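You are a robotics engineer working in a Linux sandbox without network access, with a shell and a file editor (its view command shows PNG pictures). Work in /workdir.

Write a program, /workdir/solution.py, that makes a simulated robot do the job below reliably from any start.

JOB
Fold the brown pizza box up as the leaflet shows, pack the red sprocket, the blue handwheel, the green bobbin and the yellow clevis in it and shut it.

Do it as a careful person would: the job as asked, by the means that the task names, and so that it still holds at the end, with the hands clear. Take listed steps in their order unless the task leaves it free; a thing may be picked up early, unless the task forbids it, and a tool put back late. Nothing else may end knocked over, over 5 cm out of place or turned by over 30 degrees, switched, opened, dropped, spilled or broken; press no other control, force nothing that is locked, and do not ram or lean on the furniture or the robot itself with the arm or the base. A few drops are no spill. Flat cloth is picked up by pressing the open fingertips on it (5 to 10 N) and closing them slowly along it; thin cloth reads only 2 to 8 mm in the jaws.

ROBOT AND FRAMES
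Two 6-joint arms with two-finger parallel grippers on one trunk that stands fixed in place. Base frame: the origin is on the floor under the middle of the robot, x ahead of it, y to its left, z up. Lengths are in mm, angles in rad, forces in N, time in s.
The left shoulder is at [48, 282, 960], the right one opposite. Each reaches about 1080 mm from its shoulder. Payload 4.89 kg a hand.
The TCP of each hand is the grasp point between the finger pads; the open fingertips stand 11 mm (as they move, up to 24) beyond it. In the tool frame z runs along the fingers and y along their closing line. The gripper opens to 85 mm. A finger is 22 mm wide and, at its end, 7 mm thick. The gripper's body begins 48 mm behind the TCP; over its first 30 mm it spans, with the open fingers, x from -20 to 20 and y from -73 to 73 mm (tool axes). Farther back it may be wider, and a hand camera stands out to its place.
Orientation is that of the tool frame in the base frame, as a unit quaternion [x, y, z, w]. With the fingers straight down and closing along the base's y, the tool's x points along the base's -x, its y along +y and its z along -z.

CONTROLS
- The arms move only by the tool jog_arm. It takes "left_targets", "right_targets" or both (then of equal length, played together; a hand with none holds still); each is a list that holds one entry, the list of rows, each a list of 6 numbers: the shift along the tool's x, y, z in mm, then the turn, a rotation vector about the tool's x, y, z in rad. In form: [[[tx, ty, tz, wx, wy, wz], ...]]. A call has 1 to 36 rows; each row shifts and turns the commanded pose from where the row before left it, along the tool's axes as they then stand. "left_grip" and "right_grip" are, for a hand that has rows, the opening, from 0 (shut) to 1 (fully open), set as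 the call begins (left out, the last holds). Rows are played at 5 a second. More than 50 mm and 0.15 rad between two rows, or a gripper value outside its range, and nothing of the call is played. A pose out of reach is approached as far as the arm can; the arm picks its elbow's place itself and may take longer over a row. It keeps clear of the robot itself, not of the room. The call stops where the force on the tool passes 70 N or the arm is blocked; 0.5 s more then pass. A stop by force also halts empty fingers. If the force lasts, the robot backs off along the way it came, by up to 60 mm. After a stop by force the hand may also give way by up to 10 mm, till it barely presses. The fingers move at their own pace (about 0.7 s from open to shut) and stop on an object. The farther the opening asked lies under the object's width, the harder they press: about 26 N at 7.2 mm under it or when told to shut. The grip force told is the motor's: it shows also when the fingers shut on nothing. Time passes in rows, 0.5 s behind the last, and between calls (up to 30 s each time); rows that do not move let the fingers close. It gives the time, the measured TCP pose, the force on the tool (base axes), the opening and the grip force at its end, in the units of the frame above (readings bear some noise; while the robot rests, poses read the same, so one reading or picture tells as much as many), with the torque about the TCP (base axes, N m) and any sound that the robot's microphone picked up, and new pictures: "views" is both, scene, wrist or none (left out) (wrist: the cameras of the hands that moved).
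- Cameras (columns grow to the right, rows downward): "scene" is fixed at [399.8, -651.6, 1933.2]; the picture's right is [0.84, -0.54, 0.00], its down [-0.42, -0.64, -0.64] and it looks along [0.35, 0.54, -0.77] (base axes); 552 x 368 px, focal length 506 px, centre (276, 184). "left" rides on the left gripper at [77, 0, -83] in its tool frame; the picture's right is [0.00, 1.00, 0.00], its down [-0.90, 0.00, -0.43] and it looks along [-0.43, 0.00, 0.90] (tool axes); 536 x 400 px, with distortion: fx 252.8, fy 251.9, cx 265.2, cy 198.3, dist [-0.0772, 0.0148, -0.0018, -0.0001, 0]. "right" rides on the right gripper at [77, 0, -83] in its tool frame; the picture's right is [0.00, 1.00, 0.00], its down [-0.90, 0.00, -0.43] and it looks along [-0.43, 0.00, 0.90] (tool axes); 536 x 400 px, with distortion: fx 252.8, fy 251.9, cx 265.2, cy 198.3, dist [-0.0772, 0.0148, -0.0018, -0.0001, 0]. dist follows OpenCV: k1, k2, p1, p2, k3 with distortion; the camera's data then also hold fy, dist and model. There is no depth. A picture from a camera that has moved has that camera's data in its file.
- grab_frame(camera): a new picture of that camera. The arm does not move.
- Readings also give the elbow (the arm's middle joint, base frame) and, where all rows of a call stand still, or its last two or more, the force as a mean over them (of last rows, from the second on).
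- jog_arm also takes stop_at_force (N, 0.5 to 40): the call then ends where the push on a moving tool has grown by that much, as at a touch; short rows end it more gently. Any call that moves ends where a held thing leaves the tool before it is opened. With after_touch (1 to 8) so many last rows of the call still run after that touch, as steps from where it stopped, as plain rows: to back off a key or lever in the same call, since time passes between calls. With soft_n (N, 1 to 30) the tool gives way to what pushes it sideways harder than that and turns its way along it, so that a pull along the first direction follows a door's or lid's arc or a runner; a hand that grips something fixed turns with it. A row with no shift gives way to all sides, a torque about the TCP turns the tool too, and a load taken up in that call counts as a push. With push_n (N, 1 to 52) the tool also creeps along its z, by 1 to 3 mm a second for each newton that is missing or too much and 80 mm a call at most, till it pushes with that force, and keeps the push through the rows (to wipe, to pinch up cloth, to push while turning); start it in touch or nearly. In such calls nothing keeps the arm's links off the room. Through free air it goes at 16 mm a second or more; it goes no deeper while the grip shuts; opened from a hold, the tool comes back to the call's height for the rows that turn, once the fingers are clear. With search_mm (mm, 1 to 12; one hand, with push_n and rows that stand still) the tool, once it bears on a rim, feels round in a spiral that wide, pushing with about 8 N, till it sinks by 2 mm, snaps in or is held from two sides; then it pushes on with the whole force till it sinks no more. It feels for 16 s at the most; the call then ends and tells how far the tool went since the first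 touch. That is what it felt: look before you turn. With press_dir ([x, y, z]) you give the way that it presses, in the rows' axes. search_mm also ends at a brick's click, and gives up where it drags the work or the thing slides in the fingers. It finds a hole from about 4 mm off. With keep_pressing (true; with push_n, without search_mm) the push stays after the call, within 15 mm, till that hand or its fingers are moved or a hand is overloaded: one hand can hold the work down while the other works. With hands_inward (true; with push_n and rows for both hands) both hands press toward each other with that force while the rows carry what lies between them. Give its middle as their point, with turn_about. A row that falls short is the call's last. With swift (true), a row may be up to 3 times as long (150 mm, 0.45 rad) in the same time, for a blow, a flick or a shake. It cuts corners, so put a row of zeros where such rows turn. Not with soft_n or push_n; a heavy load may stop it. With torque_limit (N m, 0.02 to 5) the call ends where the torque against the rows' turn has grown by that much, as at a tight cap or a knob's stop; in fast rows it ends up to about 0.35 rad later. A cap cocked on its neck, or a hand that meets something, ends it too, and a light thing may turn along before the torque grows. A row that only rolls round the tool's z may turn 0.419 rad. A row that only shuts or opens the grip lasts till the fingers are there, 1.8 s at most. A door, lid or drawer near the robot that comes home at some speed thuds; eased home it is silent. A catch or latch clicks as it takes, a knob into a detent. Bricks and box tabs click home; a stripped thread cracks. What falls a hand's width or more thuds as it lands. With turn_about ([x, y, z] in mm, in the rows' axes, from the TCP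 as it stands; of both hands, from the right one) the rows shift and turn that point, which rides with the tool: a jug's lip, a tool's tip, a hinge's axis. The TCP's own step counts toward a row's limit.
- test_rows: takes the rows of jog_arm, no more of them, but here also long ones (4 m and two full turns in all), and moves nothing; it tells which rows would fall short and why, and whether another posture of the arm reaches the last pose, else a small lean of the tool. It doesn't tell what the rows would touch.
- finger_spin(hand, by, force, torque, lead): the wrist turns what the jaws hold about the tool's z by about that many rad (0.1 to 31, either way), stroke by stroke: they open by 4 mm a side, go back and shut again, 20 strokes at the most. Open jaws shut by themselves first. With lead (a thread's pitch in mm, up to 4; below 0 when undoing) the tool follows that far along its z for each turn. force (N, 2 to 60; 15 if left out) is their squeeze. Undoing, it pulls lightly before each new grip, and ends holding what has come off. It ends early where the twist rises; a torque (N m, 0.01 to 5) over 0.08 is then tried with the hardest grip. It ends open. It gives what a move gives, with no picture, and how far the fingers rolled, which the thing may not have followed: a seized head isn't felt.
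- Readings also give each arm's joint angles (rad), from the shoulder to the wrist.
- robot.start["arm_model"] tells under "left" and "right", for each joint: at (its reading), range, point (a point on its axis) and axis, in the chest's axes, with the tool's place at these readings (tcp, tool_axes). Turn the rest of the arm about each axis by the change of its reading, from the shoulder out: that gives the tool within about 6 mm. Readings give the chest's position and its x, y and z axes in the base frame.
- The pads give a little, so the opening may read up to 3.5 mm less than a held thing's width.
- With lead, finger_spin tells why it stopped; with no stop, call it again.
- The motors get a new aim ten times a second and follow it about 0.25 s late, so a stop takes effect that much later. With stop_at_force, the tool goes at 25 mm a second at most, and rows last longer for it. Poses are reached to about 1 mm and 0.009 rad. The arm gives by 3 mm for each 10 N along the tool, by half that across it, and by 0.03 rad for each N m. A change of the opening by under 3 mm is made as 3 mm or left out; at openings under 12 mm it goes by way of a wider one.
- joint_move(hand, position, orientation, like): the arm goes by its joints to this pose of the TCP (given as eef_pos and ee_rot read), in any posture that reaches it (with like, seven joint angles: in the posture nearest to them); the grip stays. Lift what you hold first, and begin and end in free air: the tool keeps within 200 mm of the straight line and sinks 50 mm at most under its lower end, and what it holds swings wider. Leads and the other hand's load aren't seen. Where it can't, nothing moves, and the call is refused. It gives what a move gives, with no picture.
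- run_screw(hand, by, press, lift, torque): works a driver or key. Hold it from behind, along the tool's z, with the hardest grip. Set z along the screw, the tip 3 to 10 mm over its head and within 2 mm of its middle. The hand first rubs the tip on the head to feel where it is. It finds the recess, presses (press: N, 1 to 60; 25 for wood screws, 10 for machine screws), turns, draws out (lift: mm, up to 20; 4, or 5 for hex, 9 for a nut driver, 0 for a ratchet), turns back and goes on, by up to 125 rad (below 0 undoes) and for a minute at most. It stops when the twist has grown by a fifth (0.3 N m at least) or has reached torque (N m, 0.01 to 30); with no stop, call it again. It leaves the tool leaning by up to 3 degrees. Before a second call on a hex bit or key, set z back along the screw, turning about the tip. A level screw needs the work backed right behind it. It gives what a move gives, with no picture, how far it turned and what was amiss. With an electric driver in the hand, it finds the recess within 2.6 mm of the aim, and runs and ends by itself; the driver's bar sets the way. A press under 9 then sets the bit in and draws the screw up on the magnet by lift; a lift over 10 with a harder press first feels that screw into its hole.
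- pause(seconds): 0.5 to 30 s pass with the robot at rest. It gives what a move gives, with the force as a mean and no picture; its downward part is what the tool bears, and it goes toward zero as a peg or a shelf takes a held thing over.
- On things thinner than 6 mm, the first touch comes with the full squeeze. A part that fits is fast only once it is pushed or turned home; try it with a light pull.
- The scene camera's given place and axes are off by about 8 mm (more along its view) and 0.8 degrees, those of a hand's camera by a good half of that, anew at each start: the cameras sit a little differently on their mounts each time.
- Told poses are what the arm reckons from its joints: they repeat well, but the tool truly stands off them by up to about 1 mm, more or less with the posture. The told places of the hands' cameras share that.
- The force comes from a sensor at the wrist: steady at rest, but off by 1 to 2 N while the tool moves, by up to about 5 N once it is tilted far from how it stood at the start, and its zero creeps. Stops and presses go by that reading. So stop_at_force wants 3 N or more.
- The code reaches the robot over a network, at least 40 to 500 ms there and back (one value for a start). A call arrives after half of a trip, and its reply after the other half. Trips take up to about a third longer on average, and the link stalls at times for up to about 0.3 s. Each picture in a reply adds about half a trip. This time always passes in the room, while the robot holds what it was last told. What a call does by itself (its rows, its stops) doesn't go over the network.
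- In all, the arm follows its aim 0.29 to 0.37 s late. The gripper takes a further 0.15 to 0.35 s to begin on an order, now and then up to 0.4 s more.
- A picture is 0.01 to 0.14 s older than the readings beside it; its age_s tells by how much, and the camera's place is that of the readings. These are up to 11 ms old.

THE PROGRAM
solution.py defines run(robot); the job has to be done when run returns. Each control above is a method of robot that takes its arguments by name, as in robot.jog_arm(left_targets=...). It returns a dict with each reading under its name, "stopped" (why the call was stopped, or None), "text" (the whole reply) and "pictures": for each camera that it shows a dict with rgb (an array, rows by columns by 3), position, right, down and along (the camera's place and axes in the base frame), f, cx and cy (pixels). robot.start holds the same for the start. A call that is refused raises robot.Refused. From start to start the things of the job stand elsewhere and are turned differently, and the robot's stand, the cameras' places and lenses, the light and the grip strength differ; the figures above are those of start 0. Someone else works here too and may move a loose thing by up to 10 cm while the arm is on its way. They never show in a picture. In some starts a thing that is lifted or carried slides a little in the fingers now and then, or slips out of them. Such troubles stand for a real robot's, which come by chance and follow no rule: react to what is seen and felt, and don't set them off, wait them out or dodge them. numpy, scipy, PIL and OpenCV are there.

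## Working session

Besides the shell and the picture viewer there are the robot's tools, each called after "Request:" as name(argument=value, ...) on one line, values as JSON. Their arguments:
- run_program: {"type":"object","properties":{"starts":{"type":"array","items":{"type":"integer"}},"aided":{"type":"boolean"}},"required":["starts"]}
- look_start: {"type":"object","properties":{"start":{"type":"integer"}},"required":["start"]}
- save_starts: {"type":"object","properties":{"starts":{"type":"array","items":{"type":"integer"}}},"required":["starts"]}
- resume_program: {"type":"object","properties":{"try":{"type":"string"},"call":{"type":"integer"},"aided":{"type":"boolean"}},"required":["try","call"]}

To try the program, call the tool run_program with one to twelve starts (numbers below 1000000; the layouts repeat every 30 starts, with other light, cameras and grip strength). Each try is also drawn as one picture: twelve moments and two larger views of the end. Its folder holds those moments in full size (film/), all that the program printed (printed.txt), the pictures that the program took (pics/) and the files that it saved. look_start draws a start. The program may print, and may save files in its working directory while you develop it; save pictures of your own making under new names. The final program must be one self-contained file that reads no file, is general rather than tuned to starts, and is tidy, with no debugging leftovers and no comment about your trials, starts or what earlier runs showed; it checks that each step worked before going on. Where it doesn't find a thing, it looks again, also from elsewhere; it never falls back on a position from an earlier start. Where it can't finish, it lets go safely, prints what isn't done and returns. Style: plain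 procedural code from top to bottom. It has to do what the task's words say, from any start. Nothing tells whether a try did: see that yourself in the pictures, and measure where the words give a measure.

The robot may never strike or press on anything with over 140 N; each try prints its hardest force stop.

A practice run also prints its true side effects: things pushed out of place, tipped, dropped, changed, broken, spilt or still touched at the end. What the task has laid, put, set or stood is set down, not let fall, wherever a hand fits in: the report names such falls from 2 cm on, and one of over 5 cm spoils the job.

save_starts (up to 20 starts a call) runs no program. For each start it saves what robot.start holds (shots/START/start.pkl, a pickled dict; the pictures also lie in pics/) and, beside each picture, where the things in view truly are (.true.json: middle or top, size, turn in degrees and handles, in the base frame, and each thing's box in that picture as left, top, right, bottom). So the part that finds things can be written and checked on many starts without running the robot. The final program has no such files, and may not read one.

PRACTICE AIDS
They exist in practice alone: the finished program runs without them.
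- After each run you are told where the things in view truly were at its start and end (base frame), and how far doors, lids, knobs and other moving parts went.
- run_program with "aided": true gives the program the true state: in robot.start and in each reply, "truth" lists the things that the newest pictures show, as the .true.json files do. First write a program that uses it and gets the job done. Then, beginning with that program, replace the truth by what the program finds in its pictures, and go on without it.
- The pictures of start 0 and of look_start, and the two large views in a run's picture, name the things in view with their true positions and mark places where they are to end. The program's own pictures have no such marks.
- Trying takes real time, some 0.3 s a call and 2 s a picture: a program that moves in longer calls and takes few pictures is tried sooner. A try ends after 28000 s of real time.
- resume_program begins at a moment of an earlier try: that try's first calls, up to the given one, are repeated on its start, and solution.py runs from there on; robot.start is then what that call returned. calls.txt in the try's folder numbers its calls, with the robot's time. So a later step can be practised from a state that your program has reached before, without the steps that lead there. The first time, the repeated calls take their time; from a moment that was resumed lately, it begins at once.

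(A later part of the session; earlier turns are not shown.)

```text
truly, at the start (base frame, mm): brown pizza box middle [812.0, 127.0, 741.0], turned 25.0 degrees; red sprocket middle [691.0, -219.0, 750.0], turned -167.0 degrees; brown pizza box inside top [812.0, 128.0, 743.0], turned 25.0 degrees; blue handwheel middle [848.0, -276.0, 751.0], turned 138.0 degrees; green bobbin middle [791.0, -374.0, 752.0], turned -153.0 degrees; yellow clevis middle [938.0, -279.0, 750.0], turned -27.0 degrees; brown pizza box left back ear middle [656.0, 188.0, 741.0], turned to 0.0 degrees (shut 90.0, open 0.0); brown pizza box left side middle [707.0, 78.0, 741.0], turned to 0.0 degrees (shut 90.0, open 0.0); brown pizza box back wall middle [761.0, 237.0, 741.0], turned to -0.0 degrees (shut 90.0, open 0.0); brown pizza box left lid wing middle [615.0, 300.0, 741.0], turned to 0.0 degrees (shut 90.0, open 0.0); brown pizza box lid middle [713.0, 342.0, 741.0], turned to -0.0 degrees (shut 90.0, open 0.0); brown pizza box left front ear middle [758.0, -33.0, 741.0], turned to -0.0 degrees (shut 90.0, open 0.0); brown pizza box right back ear middle [867.0, 285.0, 741.0], turned to 0.0 degrees (shut 90.0, open 0.0); brown pizza box front wall middle [863.0, 16.0, 741.0], turned to -0.0 degrees (shut 90.0, open 0.0); brown pizza box right side middle [918.0, 175.0, 741.0], turned to 0.0 degrees (shut 90.0, open 0.0); brown pizza box right lid wing middle [808.0, 390.0, 741.0], turned to 0.0 degrees (shut 90.0, open 0.0)
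truly, at the end (base frame, mm): brown pizza box lid middle [755.0, 177.0, 790.0], turned to 90.7 degrees (shut 90.0, open 0.0); brown pizza box right lid wing middle [758.0, 265.0, 771.0], turned to 87.7 degrees (shut 90.0, open 0.0); brown pizza box left lid wing middle [758.0, 89.0, 771.0], turned to 87.7 degrees (shut 90.0, open 0.0); brown pizza box right side middle [760.0, 269.0, 766.0], turned to 89.3 degrees (shut 90.0, open 0.0); brown pizza box left side middle [761.0, 85.0, 766.0], turned to 89.3 degrees (shut 90.0, open 0.0); brown pizza box back wall middle [664.0, 177.0, 766.0], turned to 89.3 degrees (shut 90.0, open 0.0); brown pizza box wall top middle [854.0, 177.0, 790.0], turned to 91.3 degrees (shut 90.0, open 0.0); brown pizza box lid flap middle [847.0, 177.0, 770.0], turned to 89.3 degrees (shut 90.0, open 0.0); brown pizza box inner wall middle [850.0, 177.0, 766.0], turned to 87.8 degrees (shut 90.0, open 0.0); brown pizza box front wall middle [857.0, 177.0, 766.0], turned to 89.4 degrees (shut 90.0, open 0.0)
truly, parts that move: brown pizza box left back ear turns from 90 (shut) to 0 (open) degrees: 0 at the start, -11.1 to 142.2 on the way, 89.5 at the end; brown pizza box left side turns from 90 (shut) to 0 (open) degrees: 0 at the start, 0 to 139.9 on the way, 89.3 at the end; brown pizza box back wall turns from 90 (shut) to 0 (open) degrees: -0 at the start, -3.5 to 90.5 on the way, 89.3 at the end; brown pizza box left lid wing turns from 90 (shut) to 0 (open) degrees: 0 at the start, -1.7 to 117.8 on the way, 87.7 at the end; brown pizza box lid turns from 90 (shut) to 0 (open) degrees: -0 at the start, -10.6 to 90.7 on the way, 90.7 at the end; brown pizza box left front ear turns from 90 (shut) to 0 (open) degrees: -0 at the start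, -11.2 to 144.1 on the way, 89.6 at the end; brown pizza box right back ear turns from 90 (shut) to 0 (open) degrees: 0 at the start, -10.9 to 141.5 on the way, 89.5 at the end; brown pizza box front wall turns from 90 (shut) to 0 (open) degrees: -0 at the start, -0 to 90.7 on the way, 89.4 at the end
The box is folded, packed and shut.

start 1284: the program ran to its end; ended at 1112 s after 428 calls; force stops 0; side effects: order sprocket was dropped, not set down; red sprocket was let fall 23 cm into its place; picture: runs/057_start1284/film.png
truly, at the start (base frame, mm): brown pizza box middle [736.0, 334.0, 741.0], turned -174.0 degrees; red sprocket middle [872.0, -241.0, 750.0], turned 135.0 degrees; brown pizza box inside top [736.0, 332.0, 743.0], turned -174.0 degrees; blue handwheel middle [775.0, -147.0, 751.0], turned 122.0 degrees; green bobbin middle [668.0, -189.0, 752.0], turned -151.0 degrees; yellow clevis middle [841.0, -120.0, 750.0], turned -86.0 degrees; brown pizza box right side middle [621.0, 322.0, 741.0], turned to 0.0 degrees (shut 90.0, open 0.0); brown pizza box right back ear middle [634.0, 202.0, 741.0], turned to 0.0 degrees (shut 90.0, open 0.0); brown pizza box right front ear middle [608.0, 443.0, 741.0], turned to -0.0 degrees (shut 90.0, open 0.0); brown pizza box back wall middle [749.0, 214.0, 741.0], turned to -0.0 degrees (shut 90.0, open 0.0); brown pizza box right lid wing middle [656.0, 84.0, 741.0], turned to 0.0 degrees (shut 90.0, open 0.0); brown pizza box front wall middle [723.0, 455.0, 741.0], turned to -0.0 degrees (shut 90.0, open 0.0); brown pizza box lid middle [761.0, 98.0, 741.0], turned to 0.0 degrees (shut 90.0, open 0.0); brown pizza box lid flap middle [773.0, -13.0, 741.0], turned to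 0.0 degrees (shut 90.0, open 0.0); brown pizza box wall top middle [720.0, 482.0, 741.0], turned to -0.0 degrees (shut 90.0, open 0.0); brown pizza box inner wall middle [717.0, 510.0, 741.0], turned to 0.0 degrees (shut 90.0, open 0.0)
truly, at the end (base frame, mm): brown pizza box lid middle [751.0, 172.0, 790.0], turned to 89.7 degrees (shut 90.0, open 0.0); brown pizza box right lid wing middle [751.0, 260.0, 771.0], turned to 87.7 degrees (shut 90.0, open 0.0); brown pizza box left lid wing middle [758.0, 85.0, 771.0], turned to 87.7 degrees (shut 90.0, open 0.0); brown pizza box right side middle [752.0, 264.0, 766.0], turned to 89.2 degrees (shut 90.0, open 0.0); brown pizza box left side middle [760.0, 81.0, 766.0], turned to 89.2 degrees (shut 90.0, open 0.0); brown pizza box back wall middle [660.0, 169.0, 766.0], turned to 90.3 degrees (shut 90.0, open 0.0); brown pizza box wall top middle [849.0, 176.0, 791.0], turned to 90.3 degrees (shut 90.0, open 0.0); brown pizza box lid flap middle [842.0, 176.0, 770.0], turned to 90.5 degrees (shut 90.0, open 0.0); brown pizza box inner wall middle [846.0, 176.0, 766.0], turned to 88.9 degrees (shut 90.0, open 0.0); brown pizza box front wall middle [853.0, 176.0, 766.0], turned to 89.4 degrees (shut 90.0, open 0.0)
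truly, parts that move: brown pizza box right side turns from 90 (shut) to 0 (open) degrees: 0 at the start, 0 to 140.5 on the way, 89.2 at the end; brown pizza box right back ear turns from 90 (shut) to 0 (open) degrees: 0 at the start, -12.5 to 141.3 on the way, 89.8 at the end; brown pizza box right front ear turns from 90 (shut) to 0 (open) degrees: -0 at the start, -12.5 to 144.3 on the way, 89.6 at the end; brown pizza box back wall turns from 90 (shut) to 0 (open) degrees: -0 at the start, -3.5 to 90.5 on the way, 90.3 at the end; brown pizza box right lid wing turns from 90 (shut) to 0 (open) degrees: 0 at the start, 0 to 117.7 on the way, 87.7 at the end; brown pizza box front wall turns from 90 (shut) to 0 (open) degrees: -0 at the start, -0 to 92 on the way, 89.4 at the end; brown pizza box lid turns from 90 (shut) to 0 (open) degrees: 0 at the start, -9.5 to 89.7 on the way, 89.7 at the end; brown pizza box lid flap turns from 90 (shut) to 0 (open) degrees: 0 at the start, 0 to 117.3 on the way, 90.5 at the end
Trouble while packing the red sprocket: stopped in row 1 (right hand): the arm was blocked (forearm on something outside); the commanded pose is now the measured one
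Trouble while packing the red sprocket: a part lies too near to the box
The box is folded, packed and shut.

start 1307: the program ran to its end; ended at 1078 s after 394 calls; force stops 0; side effects: none; picture: runs/057_start1307/film.png
truly, at the start (base frame, mm): brown pizza box middle [806.0, 233.0, 741.0], turned 165.0 degrees; red sprocket middle [1003.0, -400.0, 750.0], turned 153.0 degrees; brown pizza box inside top [806.0, 231.0, 743.0], turned 165.0 degrees; blue handwheel middle [1025.0, -158.0, 751.0], turned -5.0 degrees; green bobbin middle [820.0, -320.0, 752.0], turned 124.0 degrees; yellow clevis middle [827.0, -404.0, 750.0], turned -127.0 degrees; brown pizza box right side middle [694.0, 264.0, 741.0], turned to 0.0 degrees (shut 90.0, open 0.0); brown pizza box right back ear middle [662.0, 147.0, 741.0], turned to 0.0 degrees (shut 90.0, open 0.0); brown pizza box back wall middle [774.0, 116.0, 741.0], turned to -0.0 degrees (shut 90.0, open 0.0); brown pizza box right front ear middle [726.0, 382.0, 741.0], turned to -0.0 degrees (shut 90.0, open 0.0); brown pizza box front wall middle [838.0, 350.0, 741.0], turned to -0.0 degrees (shut 90.0, open 0.0); brown pizza box wall top middle [845.0, 377.0, 741.0], turned to -0.0 degrees (shut 90.0, open 0.0); brown pizza box right lid wing middle [640.0, 29.0, 741.0], turned to 0.0 degrees (shut 90.0, open 0.0); brown pizza box left side middle [918.0, 203.0, 741.0], turned to 0.0 degrees (shut 90.0, open 0.0); brown pizza box lid middle [744.0, 4.0, 741.0], turned to 0.0 degrees (shut 90.0, open 0.0); brown pizza box inner wall middle [852.0, 403.0, 741.0], turned to 0.0 degrees (shut 90.0, open 0.0)
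truly, at the end (base frame, mm): brown pizza box lid middle [762.0, 174.0, 790.0], turned to 89.7 degrees (shut 90.0, open 0.0); brown pizza box right lid wing middle [765.0, 262.0, 771.0], turned to 87.7 degrees (shut 90.0, open 0.0); brown pizza box left lid wing middle [765.0, 86.0, 771.0], turned to 87.7 degrees (shut 90.0, open 0.0); brown pizza box right side middle [767.0, 266.0, 766.0], turned to 89.3 degrees (shut 90.0, open 0.0); brown pizza box left side middle [766.0, 82.0, 766.0], turned to 89.3 degrees (shut 90.0, open 0.0); brown pizza box back wall middle [670.0, 174.0, 766.0], turned to 90.3 degrees (shut 90.0, open 0.0); brown pizza box wall top middle [860.0, 173.0, 790.0], turned to 91.5 degrees (shut 90.0, open 0.0); brown pizza box lid flap middle [853.0, 173.0, 770.0], turned to 90.5 degrees (shut 90.0, open 0.0); brown pizza box inner wall middle [856.0, 173.0, 766.0], turned to 87.7 degrees (shut 90.0, open 0.0); brown pizza box front wall middle [863.0, 173.0, 766.0], turned to 89.4 degrees (shut 90.0, open 0.0)
truly, parts that move: brown pizza box right side turns from 90 (shut) to 0 (open) degrees: 0 at the start, 0 to 139.1 on the way, 89.3 at the end; brown pizza box right back ear turns from 90 (shut) to 0 (open) degrees: 0 at the start, -9.5 to 142.6 on the way, 89.8 at the end; brown pizza box back wall turns from 90 (shut) to 0 (open) degrees: -0 at the start, -3.5 to 90.5 on the way, 90.3 at the end; brown pizza box right front ear turns from 90 (shut) to 0 (open) degrees: -0 at the start, -9.5 to 144.8 on the way, 89.6 at the end; brown pizza box front wall turns from 90 (shut) to 0 (open) degrees: -0 at the start, -0 to 90.7 on the way, 89.4 at the end; brown pizza box wall top turns from 90 (shut) to 0 (open) degrees: -0 at the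 start, -0 to 94 on the way, 91.5 at the end; brown pizza box right lid wing turns from 90 (shut) to 0 (open) degrees: 0 at the start, 0 to 118 on the way, 87.7 at the end; brown pizza box left side turns from 90 (shut) to 0 (open) degrees: 0 at the start, 0 to 138.9 on the way, 89.3 at the end
The box is folded, packed and shut.

start 1320: the program ran to its end; ended at 1024 s after 387 calls; force stops 0; side effects: none; picture: runs/057_start1320/film.png
truly, at the start (base frame, mm): brown pizza box middle [828.0, 106.0, 741.0], turned 21.0 degrees; red sprocket middle [967.0, -289.0, 750.0], turned 73.0 degrees; brown pizza box inside top [828.0, 107.0, 743.0], turned 21.0 degrees; blue handwheel middle [742.0, -170.0, 751.0], turned 142.0 degrees; green bobbin middle [941.0, -170.0, 752.0], turned -124.0 degrees; yellow clevis middle [814.0, -189.0, 750.0], turned 65.0 degrees; brown pizza box left lid wing middle [643.0, 292.0, 741.0], turned to 0.0 degrees (shut 90.0, open 0.0); brown pizza box left back ear middle [677.0, 177.0, 741.0], turned to 0.0 degrees (shut 90.0, open 0.0); brown pizza box lid middle [743.0, 327.0, 741.0], turned to 0.0 degrees (shut 90.0, open 0.0); brown pizza box back wall middle [785.0, 219.0, 741.0], turned to -0.0 degrees (shut 90.0, open 0.0); brown pizza box lid flap middle [703.0, 431.0, 741.0], turned to 0.0 degrees (shut 90.0, open 0.0); brown pizza box right lid wing middle [841.0, 368.0, 741.0], turned to 0.0 degrees (shut 90.0, open 0.0); brown pizza box left side middle [720.0, 64.0, 741.0], turned to 0.0 degrees (shut 90.0, open 0.0); brown pizza box right back ear middle [893.0, 260.0, 741.0], turned to 0.0 degrees (shut 90.0, open 0.0); far box printer door middle [735.0, -775.0, 1158.0], turned to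 0.0 degrees (shut 0.0, open 110.0); brown pizza box right side middle [937.0, 147.0, 741.0], turned to 0.0 degrees (shut 90.0, open 0.0)
truly, at the end (base frame, mm): brown pizza box lid middle [758.0, 169.0, 790.0], turned to 90.3 degrees (shut 90.0, open 0.0); brown pizza box right lid wing middle [761.0, 257.0, 771.0], turned to 87.7 degrees (shut 90.0, open 0.0); brown pizza box left lid wing middle [761.0, 81.0, 771.0], turned to 87.7 degrees (shut 90.0, open 0.0); brown pizza box right side middle [763.0, 261.0, 766.0], turned to 89.3 degrees (shut 90.0, open 0.0); brown pizza box left side middle [763.0, 77.0, 766.0], turned to 89.3 degrees (shut 90.0, open 0.0); brown pizza box back wall middle [666.0, 169.0, 766.0], turned to 89.7 degrees (shut 90.0, open 0.0); brown pizza box wall top middle [856.0, 169.0, 790.0], turned to 91.5 degrees (shut 90.0, open 0.0); brown pizza box lid flap middle [849.0, 169.0, 770.0], turned to 89.8 degrees (shut 90.0, open 0.0); brown pizza box inner wall middle [853.0, 169.0, 766.0], turned to 87.7 degrees (shut 90.0, open 0.0); brown pizza box front wall middle [860.0, 169.0, 766.0], turned to 89.4 degrees (shut 90.0, open 0.0)
truly, parts that move: brown pizza box left lid wing turns from 90 (shut) to 0 (open) degrees: 0 at the start, -1.8 to 117.8 on the way, 87.7 at the end; brown pizza box left back ear turns from 90 (shut) to 0 (open) degrees: 0 at the start, -8 to 142.5 on the way, 89.6 at the end; brown pizza box lid turns from 90 (shut) to 0 (open) degrees: 0 at the start, -10.7 to 90.3 on the way, 90.3 at the end; brown pizza box back wall turns from 90 (shut) to 0 (open) degrees: -0 at the start, -3.5 to 90.5 on the way, 89.7 at the end; brown pizza box lid flap turns from 90 (shut) to 0 (open) degrees: 0 at the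 start, -0.1 to 118 on the way, 89.8 at the end; brown pizza box right lid wing turns from 90 (shut) to 0 (open) degrees: 0 at the start, 0 to 118.6 on the way, 87.7 at the end; brown pizza box left side turns from 90 (shut) to 0 (open) degrees: 0 at the start, 0 to 138.4 on the way, 89.3 at the end; brown pizza box right back ear turns from 90 (shut) to 0 (open) degrees: 0 at the start, -9.7 to 141.3 on the way, 89.6 at the end
The box is folded, packed and shut.

start 1361: the program ran to its end; ended at 1100 s after 411 calls; force stops 0; side effects: none; picture: runs/057_start1361/film.png
truly, at the start (base frame, mm): brown pizza box middle [843.0, 250.0, 741.0], turned -12.0 degrees; red sprocket middle [599.0, -63.0, 750.0], turned 133.0 degrees; brown pizza box inside top [843.0, 251.0, 743.0], turned -12.0 degrees; blue handwheel middle [741.0, -89.0, 751.0], turned 9.0 degrees; green bobbin middle [603.0, 72.0, 752.0], turned -54.0 degrees; yellow clevis middle [869.0, -197.0, 750.0], turned -135.0 degrees; brown pizza box left back ear middle [756.0, 392.0, 741.0], turned to 0.0 degrees (shut 90.0, open 0.0); brown pizza box left side middle [730.0, 274.0, 741.0], turned to 0.0 degrees (shut 90.0, open 0.0); brown pizza box left lid wing middle [791.0, 507.0, 741.0], turned to 0.0 degrees (shut 90.0, open 0.0); brown pizza box back wall middle [869.0, 368.0, 741.0], turned to -0.0 degrees (shut 90.0, open 0.0); brown pizza box left front ear middle [703.0, 155.0, 741.0], turned to -0.0 degrees (shut 90.0, open 0.0); brown pizza box lid middle [894.0, 481.0, 741.0], turned to 0.0 degrees (shut 90.0, open 0.0); brown pizza box inner wall middle [805.0, 77.0, 741.0], turned to 0.0 degrees (shut 90.0, open 0.0); brown pizza box wall top middle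 [811.0, 104.0, 741.0], turned to -0.0 degrees (shut 90.0, open 0.0); brown pizza box front wall middle [817.0, 131.0, 741.0], turned to -0.0 degrees (shut 90.0, open 0.0); brown pizza box right back ear middle [982.0, 343.0, 741.0], turned to 0.0 degrees (shut 90.0, open 0.0)
truly, at the end (base frame, mm): brown pizza box lid middle [744.0, 273.0, 790.0], turned to 90.9 degrees (shut 90.0, open 0.0); brown pizza box right lid wing middle [742.0, 360.0, 771.0], turned to 87.7 degrees (shut 90.0, open 0.0); brown pizza box left lid wing middle [753.0, 185.0, 771.0], turned to 87.8 degrees (shut 90.0, open 0.0); brown pizza box right side middle [744.0, 365.0, 766.0], turned to 89.3 degrees (shut 90.0, open 0.0); brown pizza box left side middle [756.0, 181.0, 766.0], turned to 89.4 degrees (shut 90.0, open 0.0); brown pizza box back wall middle [653.0, 267.0, 766.0], turned to 89.1 degrees (shut 90.0, open 0.0); brown pizza box wall top middle [843.0, 279.0, 790.0], turned to 91.1 degrees (shut 90.0, open 0.0); brown pizza box lid flap middle [836.0, 278.0, 770.0], turned to 89.0 degrees (shut 90.0, open 0.0); brown pizza box inner wall middle [840.0, 279.0, 766.0], turned to 88.1 degrees (shut 90.0, open 0.0); brown pizza box front wall middle [847.0, 279.0, 766.0], turned to 89.4 degrees (shut 90.0, open 0.0)
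truly, parts that move: brown pizza box left back ear turns from 90 (shut) to 0 (open) degrees: 0 at the start, -5.2 to 144.3 on the way, 89.5 at the end; brown pizza box left side turns from 90 (shut) to 0 (open) degrees: 0 at the start, 0 to 137.1 on the way, 89.4 at the end; brown pizza box left lid wing turns from 90 (shut) to 0 (open) degrees: 0 at the start, -0.3 to 117.4 on the way, 87.8 at the end; brown pizza box back wall turns from 90 (shut) to 0 (open) degrees: -0 at the start, -3.5 to 90.5 on the way, 89.1 at the end; brown pizza box left front ear turns from 90 (shut) to 0 (open) degrees: -0 at the start, -5.3 to 145.1 on the way, 89.6 at the end; brown pizza box lid turns from 90 (shut) to 0 (open) degrees: 0 at the start, -5.9 to 90.9 on the way, 90.9 at the end; brown pizza box inner wall turns from 90 (shut) to 0 (open) degrees: 0 at the start, -0.5 to 122.2 on the way, 88.1 at the end; brown pizza box wall top turns from 90 (shut) to 0 (open) degrees: -0 at the start, -0 to 93.1 on the way, 91.1 at the end
The box is folded, packed and shut.

start 1389: the program ran to its end; ended at 1130 s after 412 calls; force stops 0; side effects: none; picture: runs/057_start1389/film.png
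truly, at the start (base frame, mm): brown pizza box middle [832.0, 260.0, 741.0], turned 178.0 degrees; red sprocket middle [697.0, -174.0, 750.0], turned -147.0 degrees; brown pizza box inside top [832.0, 258.0, 743.0], turned 178.0 degrees; blue handwheel middle [869.0, -219.0, 751.0], turned 102.0 degrees; green bobbin middle [966.0, -133.0, 752.0], turned 170.0 degrees; yellow clevis middle [633.0, -141.0, 750.0], turned 84.0 degrees; brown pizza box right side middle [716.0, 264.0, 741.0], turned to 0.0 degrees (shut 90.0, open 0.0); brown pizza box right back ear middle [712.0, 143.0, 741.0], turned to 0.0 degrees (shut 90.0, open 0.0); brown pizza box right front ear middle [721.0, 386.0, 741.0], turned to -0.0 degrees (shut 90.0, open 0.0); brown pizza box lid flap middle [821.0, -89.0, 741.0], turned to 0.0 degrees (shut 90.0, open 0.0); brown pizza box back wall middle [828.0, 139.0, 741.0], turned to -0.0 degrees (shut 90.0, open 0.0); brown pizza box front wall middle [836.0, 381.0, 741.0], turned to -0.0 degrees (shut 90.0, open 0.0); brown pizza box right lid wing middle [718.0, 23.0, 741.0], turned to 0.0 degrees (shut 90.0, open 0.0); brown pizza box wall top middle [837.0, 409.0, 741.0], turned to -0.0 degrees (shut 90.0, open 0.0); brown pizza box inner wall middle [838.0, 436.0, 741.0], turned to 0.0 degrees (shut 90.0, open 0.0); far box printer door middle [685.0, -675.0, 1158.0], turned to 0.0 degrees (shut 0.0, open 110.0)
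truly, at the end (base frame, mm): brown pizza box lid middle [747.0, 169.0, 790.0], turned to 90.4 degrees (shut 90.0, open 0.0); brown pizza box left lid wing middle [752.0, 81.0, 771.0], turned to 87.8 degrees (shut 90.0, open 0.0); brown pizza box right lid wing middle [748.0, 257.0, 771.0], turned to 87.8 degrees (shut 90.0, open 0.0); brown pizza box left side middle [754.0, 77.0, 766.0], turned to 89.4 degrees (shut 90.0, open 0.0); brown pizza box right side middle [750.0, 261.0, 766.0], turned to 89.4 degrees (shut 90.0, open 0.0); brown pizza box back wall middle [655.0, 167.0, 766.0], turned to 89.7 degrees (shut 90.0, open 0.0); brown pizza box wall top middle [846.0, 171.0, 790.0], turned to 91.6 degrees (shut 90.0, open 0.0); brown pizza box lid flap middle [838.0, 171.0, 770.0], turned to 89.7 degrees (shut 90.0, open 0.0); brown pizza box inner wall middle [842.0, 171.0, 766.0], turned to 87.5 degrees (shut 90.0, open 0.0); brown pizza box front wall middle [849.0, 171.0, 766.0], turned to 89.4 degrees (shut 90.0, open 0.0)
truly, parts that move: brown pizza box right side turns from 90 (shut) to 0 (open) degrees: 0 at the start, 0 to 138.7 on the way, 89.4 at the end; brown pizza box right back ear turns from 90 (shut) to 0 (open) degrees: 0 at the start, -8.7 to 140.6 on the way, 89.6 at the end; brown pizza box right front ear turns from 90 (shut) to 0 (open) degrees: -0 at the start, -8.7 to 142.1 on the way, 89.6 at the end; brown pizza box lid flap turns from 90 (shut) to 0 (open) degrees: 0 at the start, 0 to 117.1 on the way, 89.7 at the end; brown pizza box back wall turns from 90 (shut) to 0 (open) degrees: -0 at the start, -3.4 to 90.5 on the way, 89.7 at the end; brown pizza box front wall turns from 90 (shut) to 0 (open) degrees: -0 at the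 start, -0 to 91.4 on the way, 89.4 at the end; brown pizza box right lid wing turns from 90 (shut) to 0 (open) degrees: 0 at the start, 0 to 118.5 on the way, 87.8 at the end; brown pizza box wall top turns from 90 (shut) to 0 (open) degrees: -0 at the start, -0 to 94.9 on the way, 91.6 at the end
The box is folded, packed and shut.
```

```bash
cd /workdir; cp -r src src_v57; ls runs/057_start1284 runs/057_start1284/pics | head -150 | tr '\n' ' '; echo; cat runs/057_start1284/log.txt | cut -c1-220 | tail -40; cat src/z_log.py
```

```text
runs/057_start1284: calls.txt film film.png log.txt look00.pkl look01.pkl look02.pkl look03.pkl look04.pkl look05.pkl look06.pkl look07.pkl look08.pkl look09.pkl look10.pkl look11.pkl look12.pkl look13.pkl look14.pkl look15.pkl look16.pkl look17.pkl look18.pkl look19.pkl look20.pkl look21.pkl look22.pkl look23.pkl look24.pkl look25.pkl look26.pkl look27.pkl look28.pkl look29.pkl look30.pkl look31.pkl look32.pkl look33.pkl look34.pkl look35.pkl look36.pkl look37.pkl look38.pkl look39.pkl pics printed.txt solution.py  runs/057_start1284/pics: 000_left.json 000_left.png 000_right.json 000_right.png 000_scene.json 000_scene.png 003_left.json 003_left.png 004_right.json 004_right.png 017_left.json 017_left.png 018_right.json 018_right.png 019_left.json 019_left.png 020_right.json 020_right.png 023_right.json 023_right.png 025_left.json 025_left.png 028_left.json 028_left.png 032_left.json 032_left.png 035_right.json 035_right.png 037_right.json 037_right.png 043_left.json 043_left.png 044_right.json 044_right.png 055_left.json 055_left.png 056_right.json 056_right.png 066_left.json 066_left.png 067_right.json 067_right.png 087_left.json 087_left.png 088_right.json 088_right.png 091_left.json 091_left.png 092_right.json 092_right.png 102_left.json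 102_left.png 103_right.json 103_right.png 107_left.json 107_left.png 108_right.json 108_right.png 124_left.json 124_left.png 125_right.json 125_right.png 138_left.json 138_left.png 139_right.json 139_right.png 154_left.json 154_left.png 155_right.json 155_right.png 167_left.json 167_left.png 168_right.json 168_right.png 179_left.json 179_left.png 180_right.json 180_right.png 192_left.json 192_left.png 193_right.json 193_right.png 205_left.json 205_left.png 206_right.json 206_right.png 217_left.json 217_left.png 218_right.json 218_right.png 225_left.json 225_left.png 226_right.json 226_right.png 240_left.json 240_left.png 241_right.json 241_right.png 256_left.json 256_left.png 
 9  220s lifting the left side q0.97 [702.9 174.3  93.1] ls 22
10  253s folding the left side q0.97 [703.1 173.9  93.1] ls 84
11  288s lifting the right side q0.97 [704.  177.2  92.9] rs 19
12  319s folding the right side q0.98 [704.6 178.4  92.9] rs 83
13  353s folding the left back ear q0.96 [704.9 178.8  93. ] lbe 83
14  388s folding the right back ear q0.98 [705.4 178.3  92.8] rbe 83
15  428s folding the left front ear q0.96 [705.8 178.2  92.7] lfe 85
16  464s folding the right front ea q0.98 [706.1 178.6  92.6] rfe 84
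17  478s squaring the sides q0.98 [705.8 178.5  92.7] ls 86 rs 84
18  526s raising the front wall q0.93 [704.5 177.7  92.2] front 51
19  563s bending the inner wall q0.99 [705.2 178.   92.1] inner 44
20  627s locking the front wall q0.99 [705.4 178.2  92.6] front 89 top 90 inner 87 ls 91 lfe 90 rs 90 rfe 90
21  668s raising the back wall q0.98 [705.9 178.3  92.4] back 34 lid -0
22  688s sliding the box q0.97 [740.9 170.7  92.1]
23  736s folding the left wing q0.99 [742.2 170.6  92.1] lw 69
24  783s folding the right wing q0.97 [742.7 171.1  92. ] rw 69
25  824s folding the flap q0.97 [743.4 171.2  92. ] flap 69
    parts r 0.91 [ 872 -242]
Trouble while packing the red sprocket: stopped in row 1 (right hand): the arm was blocked (forearm on something outside); the commanded pose is now the measured one
27  849s packing the red sprocket q0.98 [743.5 171.1  92. ]
    parts b 0.72 [ 774 -149] y 0.71 [ 841 -117]
    parts 
    parts r 0.84 [715 176] b 0.90 [ 774 -147] g 0.95 [ 668 -190] y 0.90 [ 840 -120]
Trouble while packing the red sprocket: a part lies too near to the box
29  882s packing the red sprocket q0.98 [743.7 171.1  92. ]
    parts r 0.86 [716 174] b 0.74 [ 775 -148] y 0.69 [ 841 -117]
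    parts b 0.89 [ 774 -146]
31  918s packing the blue handwheel q0.98 [743.5 171.1  92. ]
    parts r 0.86 [716 174] b 0.90 [770 212] y 0.70 [ 841 -117]
    parts g 0.93 [ 666 -189]
33  952s packing the green bobbin q0.97 [743.5 170.9  92. ]
    parts r 0.86 [716 174] b 0.91 [770 211] g 0.97 [782 141] y 0.70 [ 841 -116]
    parts y 0.92 [ 840 -121]
35  985s packing the yellow clevis q0.98 [743.6 170.8  92. ]
    parts r 0.88 [717 177] b 0.90 [770 211] g 0.96 [782 141] y 0.86 [732 128]
36 1031s lowering the lid q0.97 [746.4 172.8  92.1] back 90 lid 65 lw 87 rw 86
37 1060s tucking the flap in q0.98 [751.3 172.5  92.3] lid 83
38 1087s tucking the flap in q0.96 [755.2 172.4  92.1] lid 90 flap 95
39 1111s pressing the lid home q0.93 [755.2 172.3  92.2]
The box is folded, packed and shut.
# ---- dev: logging
import pickle
np.set_printoptions(precision=1,suppress=True,linewidth=200)
TN={'wall top':'top','inner wall':'inner','front wall':'front','back wall':'back','lid':'lid','lid flap':'flap'}
for a,b in (('right','left'),('left','right')):
    for k,v in (('side','side'),('front ear','front ear'),('back ear','back ear'),('lid wing','wing')): TN[a+' '+k]=b+' '+v
D={'n':0,'truth':{},'fold':{},'pics':[],'seen':set(),'shown':{},'tag':''}
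import builtins
def print(*a):
    builtins.print(*a,file=open('log.txt','a'))
    if str(a[0]).startswith(('Not','Trou','The','L','Stop')): builtins.print(*a)
def short(k): return ''.join(w[0] for w in k.split()) if ' ' in k else k
def take_view(c):
    r=S['robot'].grab_frame(camera=c); p=dict(r['pictures'][c]); p['name']=c; D['pics'].append(p)
    seen={t['name'].replace('brown pizza box ',''):t for t in r.get('truth') or []}
    D['truth'].update(seen); D['seen']|=set(seen); D['fold'].update({TN[k]:t['now'] for k,t in seen.items() if k in TN})
    return prepare(c,p)
def dump(**k):
    pickle.dump(dict(pics=D['pics'],truth=dict(D['truth']),seen=list(D['seen']),fold=dict(D['fold']),tag=D['tag'],mount=S['mount'],**k),open('look%02d.pkl'%D['n'],'wb')); D['n']+=1; D['pics']=[]; D['seen']=set()
_see_box,_attempt,_see_parts,_fit=see_box,attempt,see_parts,fit_outline
def fit_outline(*a):
    r=_fit(*a); S['share']=max(S.get('share',0),r[1]); return r
def see_box(views,expected):
    S['share']=0; before=dict(S['fold']); box=(*S['c'][:2],S['yaw']); ok=_see_box(views,expected); b=D['truth'].get('brown pizza box'); F=S['fold']
    o='%2d %4ds %s q%.2f %s'%(D['n'],S['reply']['time_s'],D['tag'][:26],S['share'],np.r_[S['c'][:2],S['yaw']])
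    if b and 'brown pizza box' in D['seen']: o+=' e'+str(np.r_[S['c'][:2]-b['centre'][:2],wrap(S['yaw']-b['yaw'])].round().astype(int))
    for n in CREASES:
        t=D['fold'].get(n,F[n])
        if abs(F[n]-before[n])>4 or abs(F[n]-t)>5: o+=' %s %.0f'%(short(n),F[n])+('/%.0f'%t if D['fold'] else '')
    print(o); dump(expected=expected,before=before,box=box,after=dict(F),table=S['table']); return ok
def see_parts(views,names=PARTS):
    seen=_see_parts(views,names)
    if len(names)==1 or D['tag'][:4] in('','pack'):
        print('    parts',' '.join('%s %.2f %s'%(n[0],max(s[0] for v in views for q in LIGHTS for s in sightings(v,PARTS[n],*q)),(S['parts'][n][:2]-(D['truth'][n]['centre'][:2] if n in D['truth'] else 0)).round().astype(int)) for n in names if n in seen))
    if len(names)==1: dump()
    return seen
def attempt(what,*a,**k):
    D['tag']=what; return _attempt(what,*a,**k)
def restore(robot,edge,box,fold,mount,table):
    S.update(rightmost=-250, robot=robot, heard='', table=table, edge=edge, span=(edge-60,edge+450), mount=dict(zip(MOUNT_SPREAD,mount)), like={}, fold=fold, parts={}, carrying=None, fallen=None, locked=False, flush=False)
    S['spread']={**PLACE_SPREAD,**{n:.7 for n in CREASES if fold['front']<82 or n.split()[-1] in('back','lid','flap','wing') or 'back' in n}}
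    if fold['front']>=82: fold.update({'front': 89.3, 'top': 92, 'inner': 87, **pair('side', 89.5), **pair('front ear', 90)})
    note(robot.start); S['aim']={h:measured(h) for h in HANDS}; set_box(*box); S['in sight']=set()
```

View /workdir/runs/057_start1284/film.png

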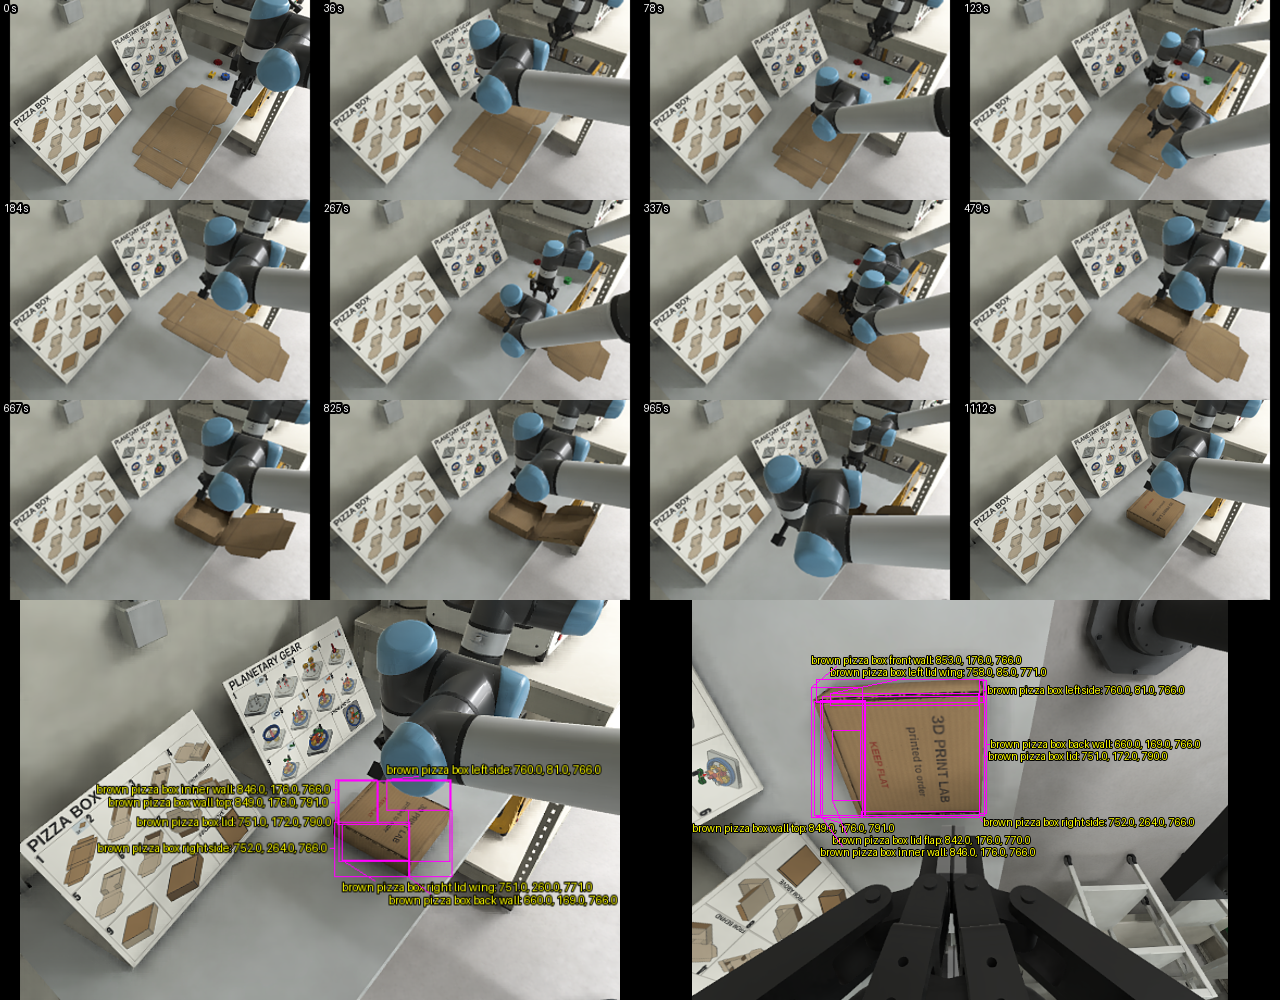

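```bash
cd /workdir; awk '{print}' runs/057_start1284/calls.txt | sed -n '292,345p' | cut -c1-260; cat src/fake.py; cat src/ends.json
```

```text
292 783.0 s jog_arm
293 783.2 s grab_frame
294 783.5 s grab_frame
295 786.6 s jog_arm
296 788.3 s jog_arm
297 789.9 s jog_arm
298 794.9 s jog_arm
299 796.7 s jog_arm
300 798.8 s jog_arm
301 801.0 s jog_arm
302 805.2 s jog_arm
303 811.8 s pause
304 814.2 s jog_arm
305 816.8 s jog_arm
306 818.4 s jog_arm
307 822.5 s jog_arm
308 824.5 s jog_arm
309 824.7 s grab_frame
310 825.0 s grab_frame
311 828.5 s jog_arm
312 833.4 s jog_arm
313 834.6 s jog_arm
314 834.7 s grab_frame
315 835.9 s jog_arm
316 838.1 s jog_arm
317 839.0 s jog_arm
318 841.4 s jog_arm
319 842.8 s jog_arm
320 848.1 s jog_arm
321 849.8 s jog_arm
322 849.9 s grab_frame
323 850.2 s grab_frame
324 853.5 s jog_arm
325 858.6 s jog_arm
326 859.8 s jog_arm
327 860.0 s grab_frame
328 866.2 s jog_arm
329 869.0 s jog_arm
330 869.1 s grab_frame
331 869.4 s grab_frame
332 874.4 s jog_arm
333 875.8 s jog_arm
334 877.2 s jog_arm
335 881.2 s jog_arm
336 882.8 s jog_arm
337 882.9 s grab_frame
338 883.3 s grab_frame
339 886.8 s jog_arm
340 891.5 s jog_arm
341 892.8 s jog_arm
342 892.9 s grab_frame
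343 894.1 s jog_arm
344 896.3 s jog_arm
345 898.7 s jog_arm
"""Offline check of ../solution.py on the saved layouts: python fake.py [-v] start ..."""
import sys, inspect, json, glob, os, numpy as np
sys.path.insert(0,'/workdir/dev')
import importlib.util
sp=importlib.util.spec_from_file_location('old','/workdir/dev/fake.py'); old=importlib.util.module_from_spec(sp); sp.loader.exec_module(old)
from scipy.spatial.transform import Rotation as Rot
EDGES=json.load(open('/workdir/src/edges.json'))
class Fake(old.Fake):
    def __init__(s,n,edge=None):
        s.T={}
        for f in glob.glob(f'/workdir/shots/{n}/pics/*.true.json'):
            d=json.load(open(f))
            for t in (d if isinstance(d,list) else d.get('things',d)):
                if 'now' not in t: s.T[t['name']]=t
        old.Fake.__init__(s,edge or EDGES[str(n)],0); s.end=json.load(open('/workdir/src/ends.json'))[n]
    def reply(s,stopped=None):
        r=old.Fake.reply(s,stopped); r['truth']=list(s.T.values()); r['heard']='click'
        for h in s.arm:
            if s.w[h]==0: r[h+'_grip_width']=getattr(s,'held',0)
        return r
    def jog_arm(s,**k):
        st=[f.function for f in inspect.stack(0)]; S=s.g['S']; fn=[f for f in st if f not in ('jog_arm','move','travel','<lambda>','attempt','lift','touch','press','set_grip','hold_down','pinch','fold_by_pinch')][0]
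        s.held=2.9*('pinch' in st)+([f.frame.f_locals['width']-2 for f in inspect.stack(0) if f.function=='pick']+[40*('pack' in st)])[0]; what=[f.frame.f_locals['what'] for f in inspect.stack(0) if f.function=='attempt']
        L=s.log.setdefault((what[0] if what else '',fn),{'gap':999,'left':[9,0,0,0,999],'right':[9,0,0,0,999]})
        rows={h:k[h+'_targets'][0] for h in s.arm if h+'_targets' in k}
        for h in rows:
            if h+'_grip' in k: s.w[h]=85*k[h+'_grip']
        for i in range(len(next(iter(rows.values())))):
            s.n+=1; hit=False
            for h,r in rows.items():
                v=np.array(r[i]); p,R=s.pose[h]; assert np.linalg.norm(v[:3])<=50 and np.linalg.norm(v[3:])<=.15
                q=p+R@v[:3]; Q=R@Rot.from_rotvec(v[3:]).as_matrix()
                if 'stop_at_force' in k:
                    t=q+s.g['tip_length'](s.w[h])*Q[:,2]; floor=740 if (fn in ('feel_table','buckle_side','swing') and 'press' not in st) else 743 if (p+24*R[:,2])[2]<790 else 792
                    if fn!='pick' and q[2]<p[2]-.5 and t[2]<floor+.01 and not (fn=='feel_table' and t[0]<s.edge): q[2]+=floor-t[2]; hit=True
                    if fn=='buckle_side' and t[2]<742 and 'touch' not in st and abs(s.g['in_box'](t)[0])<151: hit=True
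                    if fn=='feel_table' and t[2]<738 and t[0]+11>s.edge: q[0]=s.edge-11; hit=True
                s.pose[h]=(q,Q); a=s.arm[h]; a.ik(q,Q); m=np.minimum(a.q-a.rng[:,0],a.rng[:,1]-a.q); m=np.r_[m,abs(np.sin(a.q[4]))]
                if m.min()<L[h][0]: L[h][:2]=m.min(),m.argmin()+1
                L[h][2]=max(L[h][2],a.err); L[h][3]=max(L[h][3],a.jump)
            A,B=[s.arm[h].spheres(*s.pose[h],s.w[h]) for h in s.arm]
            G=np.linalg.norm(A[:,None,:3]-B[None,:,:3],axis=2)-A[:,None,3]-B[None,:,3]
            if G.min()<L['gap']:
                ia,ib=np.unravel_index(G.argmin(),G.shape); L['gap']=G.min()
                L['where']=([f.lineno for f in inspect.stack(0) if f.function==fn][0],*[tuple(int(v) for v in np.r_[(C[:3]-s.pose[h][0])@s.pose[h][1],C[3]]) for h,C in (('left',A[ia]),('right',B[ib]))]) if G.min()<20 else ''
            for h,C in (('left',A),('right',B)):
                if h in rows:
                    if fn in ('search','park','calibrate','withdraw','pack','pick') or 'travel' in st:
                        H=C; X=s.g['in_box'](C[:,:3])
                        for nm,(Q,t) in list(s.g['folded'](S['fold']).items())[1:]:
                            Y=(X-t)@Q; poly=np.array(s.g['PANELS'][nm][3]); lo,hi=poly.min(0),poly.max(0)
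                            d=(np.linalg.norm(np.c_[np.maximum(0,np.maximum(lo-Y[:,:2],Y[:,:2]-hi)),Y[:,2]-1.5],axis=1)-H[:,3]-1.5).min()
                            if d<3: L.setdefault('box',{}); key=h[0]+':'+nm; L['box'][key]=min(L['box'].get(key,99),round(d))
                    for nm,(x0,y0,z0) in (('bench',(s.edge-110,s.end-16,905)),('printer',(s.edge+95,s.end-120,1420))):
                        d=np.linalg.norm(np.maximum(0,np.c_[x0-C[:,0],C[:,1]-y0,C[:,2]-z0]),axis=1)-C[:,3]
                        if d.min()<25: L.setdefault('box',{}); L['box'][nm]=min(L['box'].get(nm,(99,)),(round(d.min()),[int(v) for v in (C[d.argmin(),:3]-s.pose[h][0])@s.pose[h][1]]))
                    C=C[C[:,3]>6]; dx=np.maximum(0,s.edge-C[:,0]); dz=C[:,2]-740
                    leaf=(s.edge+440+0.3*np.clip(dz,0,300)-C[:,0])*.95+np.maximum(0,dz-300)+np.maximum(0,-250-C[:,1])
                    L[h][4]=min(L[h][4],(np.minimum(np.where(dz>0,np.hypot(dx,dz),dx),leaf)-C[:,3]).min())
            if hit: return s.reply('as much as was asked')
        return s.reply()
def check(n,every,edge=None):
    g={'print':lambda *a,**k:(print(*a) if str(a[0]).startswith(('Not','Trou')) else None)}; exec(open('/workdir/solution.py').read(),g); f=Fake(n,edge); f.g=g; S=g['S']; b=f.T['brown pizza box']
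    def after(name,fn):
        o=g[name]
        def w(*a):
            r=o(*a); fn(*a); return r
        g[name]=w
    after('drag',lambda goal:b.update(centre=[*goal,741])); after('swing',lambda:b.update(yaw=90))
    o=g['plan_grasp']; g['plan_grasp']=lambda n:(every and print(n,np.round(o(n))),o(n))[1]
    after('pack',lambda n:f.T[n].update(centre=g['world']([*g['PARTS'][n].spot,13])))
    def see_box(v,exp):
        g['set_box'](*b['centre'][:2],b['yaw']); S['fold'].update({k:x for k,x in exp.items() if k in S['fold']}); return True
    def see_parts(v,names=g['PARTS']):
        for k in names: S['parts'][k]=np.array([*f.T[k]['centre'][:2],f.T[k]['yaw']*(k[0]=='y')])
        return set(names)
    g.update(take_view=lambda h:None,see_box=see_box,see_parts=see_parts,fit_outline=lambda v,st,sp:(st,1))
    os.chdir('/tmp'); g['run'](f); print('== start',n,'edge',f.edge,'box',np.round(b['centre'][:2]),'rows',f.n)
    for t,L in f.log.items():
        bad=L['gap']<20 or any(L[h][0]<.15 or L[h][2]>1 or L[h][3]>.5 or L[h][4]<12 for h in f.arm) or 'box' in L
        if (bad and not (t[0] in ('folding the right front ear','bending the inner wall','locking the front wall') and L['gap']>0 and max(L[h][2] for h in f.arm)<1)) or every: print('  ',*t,'gap %d'%L['gap'],L.get('where',''),*['%s j%d %.2f err %.0f jump %.2f room %d;'%(h[0],L[h][1],L[h][0],L[h][2],L[h][3],L[h][4]) for h in f.arm if L[h][0]<9],L.get('box',''))
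if __name__=='__main__':
    a=sys.argv[1:]
    for x in a:
        if x!='-v': check(int(x.split(':')[0]),'-v' in a,float(x.split(':')[1]) if ':' in x else None)
[-434, -384, -334, -334, -384, -334, -434, -484, -384, -334, -484, -334, -484, -384, -434, -334, -434, -534, -434, -384, -434, -434, -534, -434, -334, -334, -334, -334, -334, -434]
```

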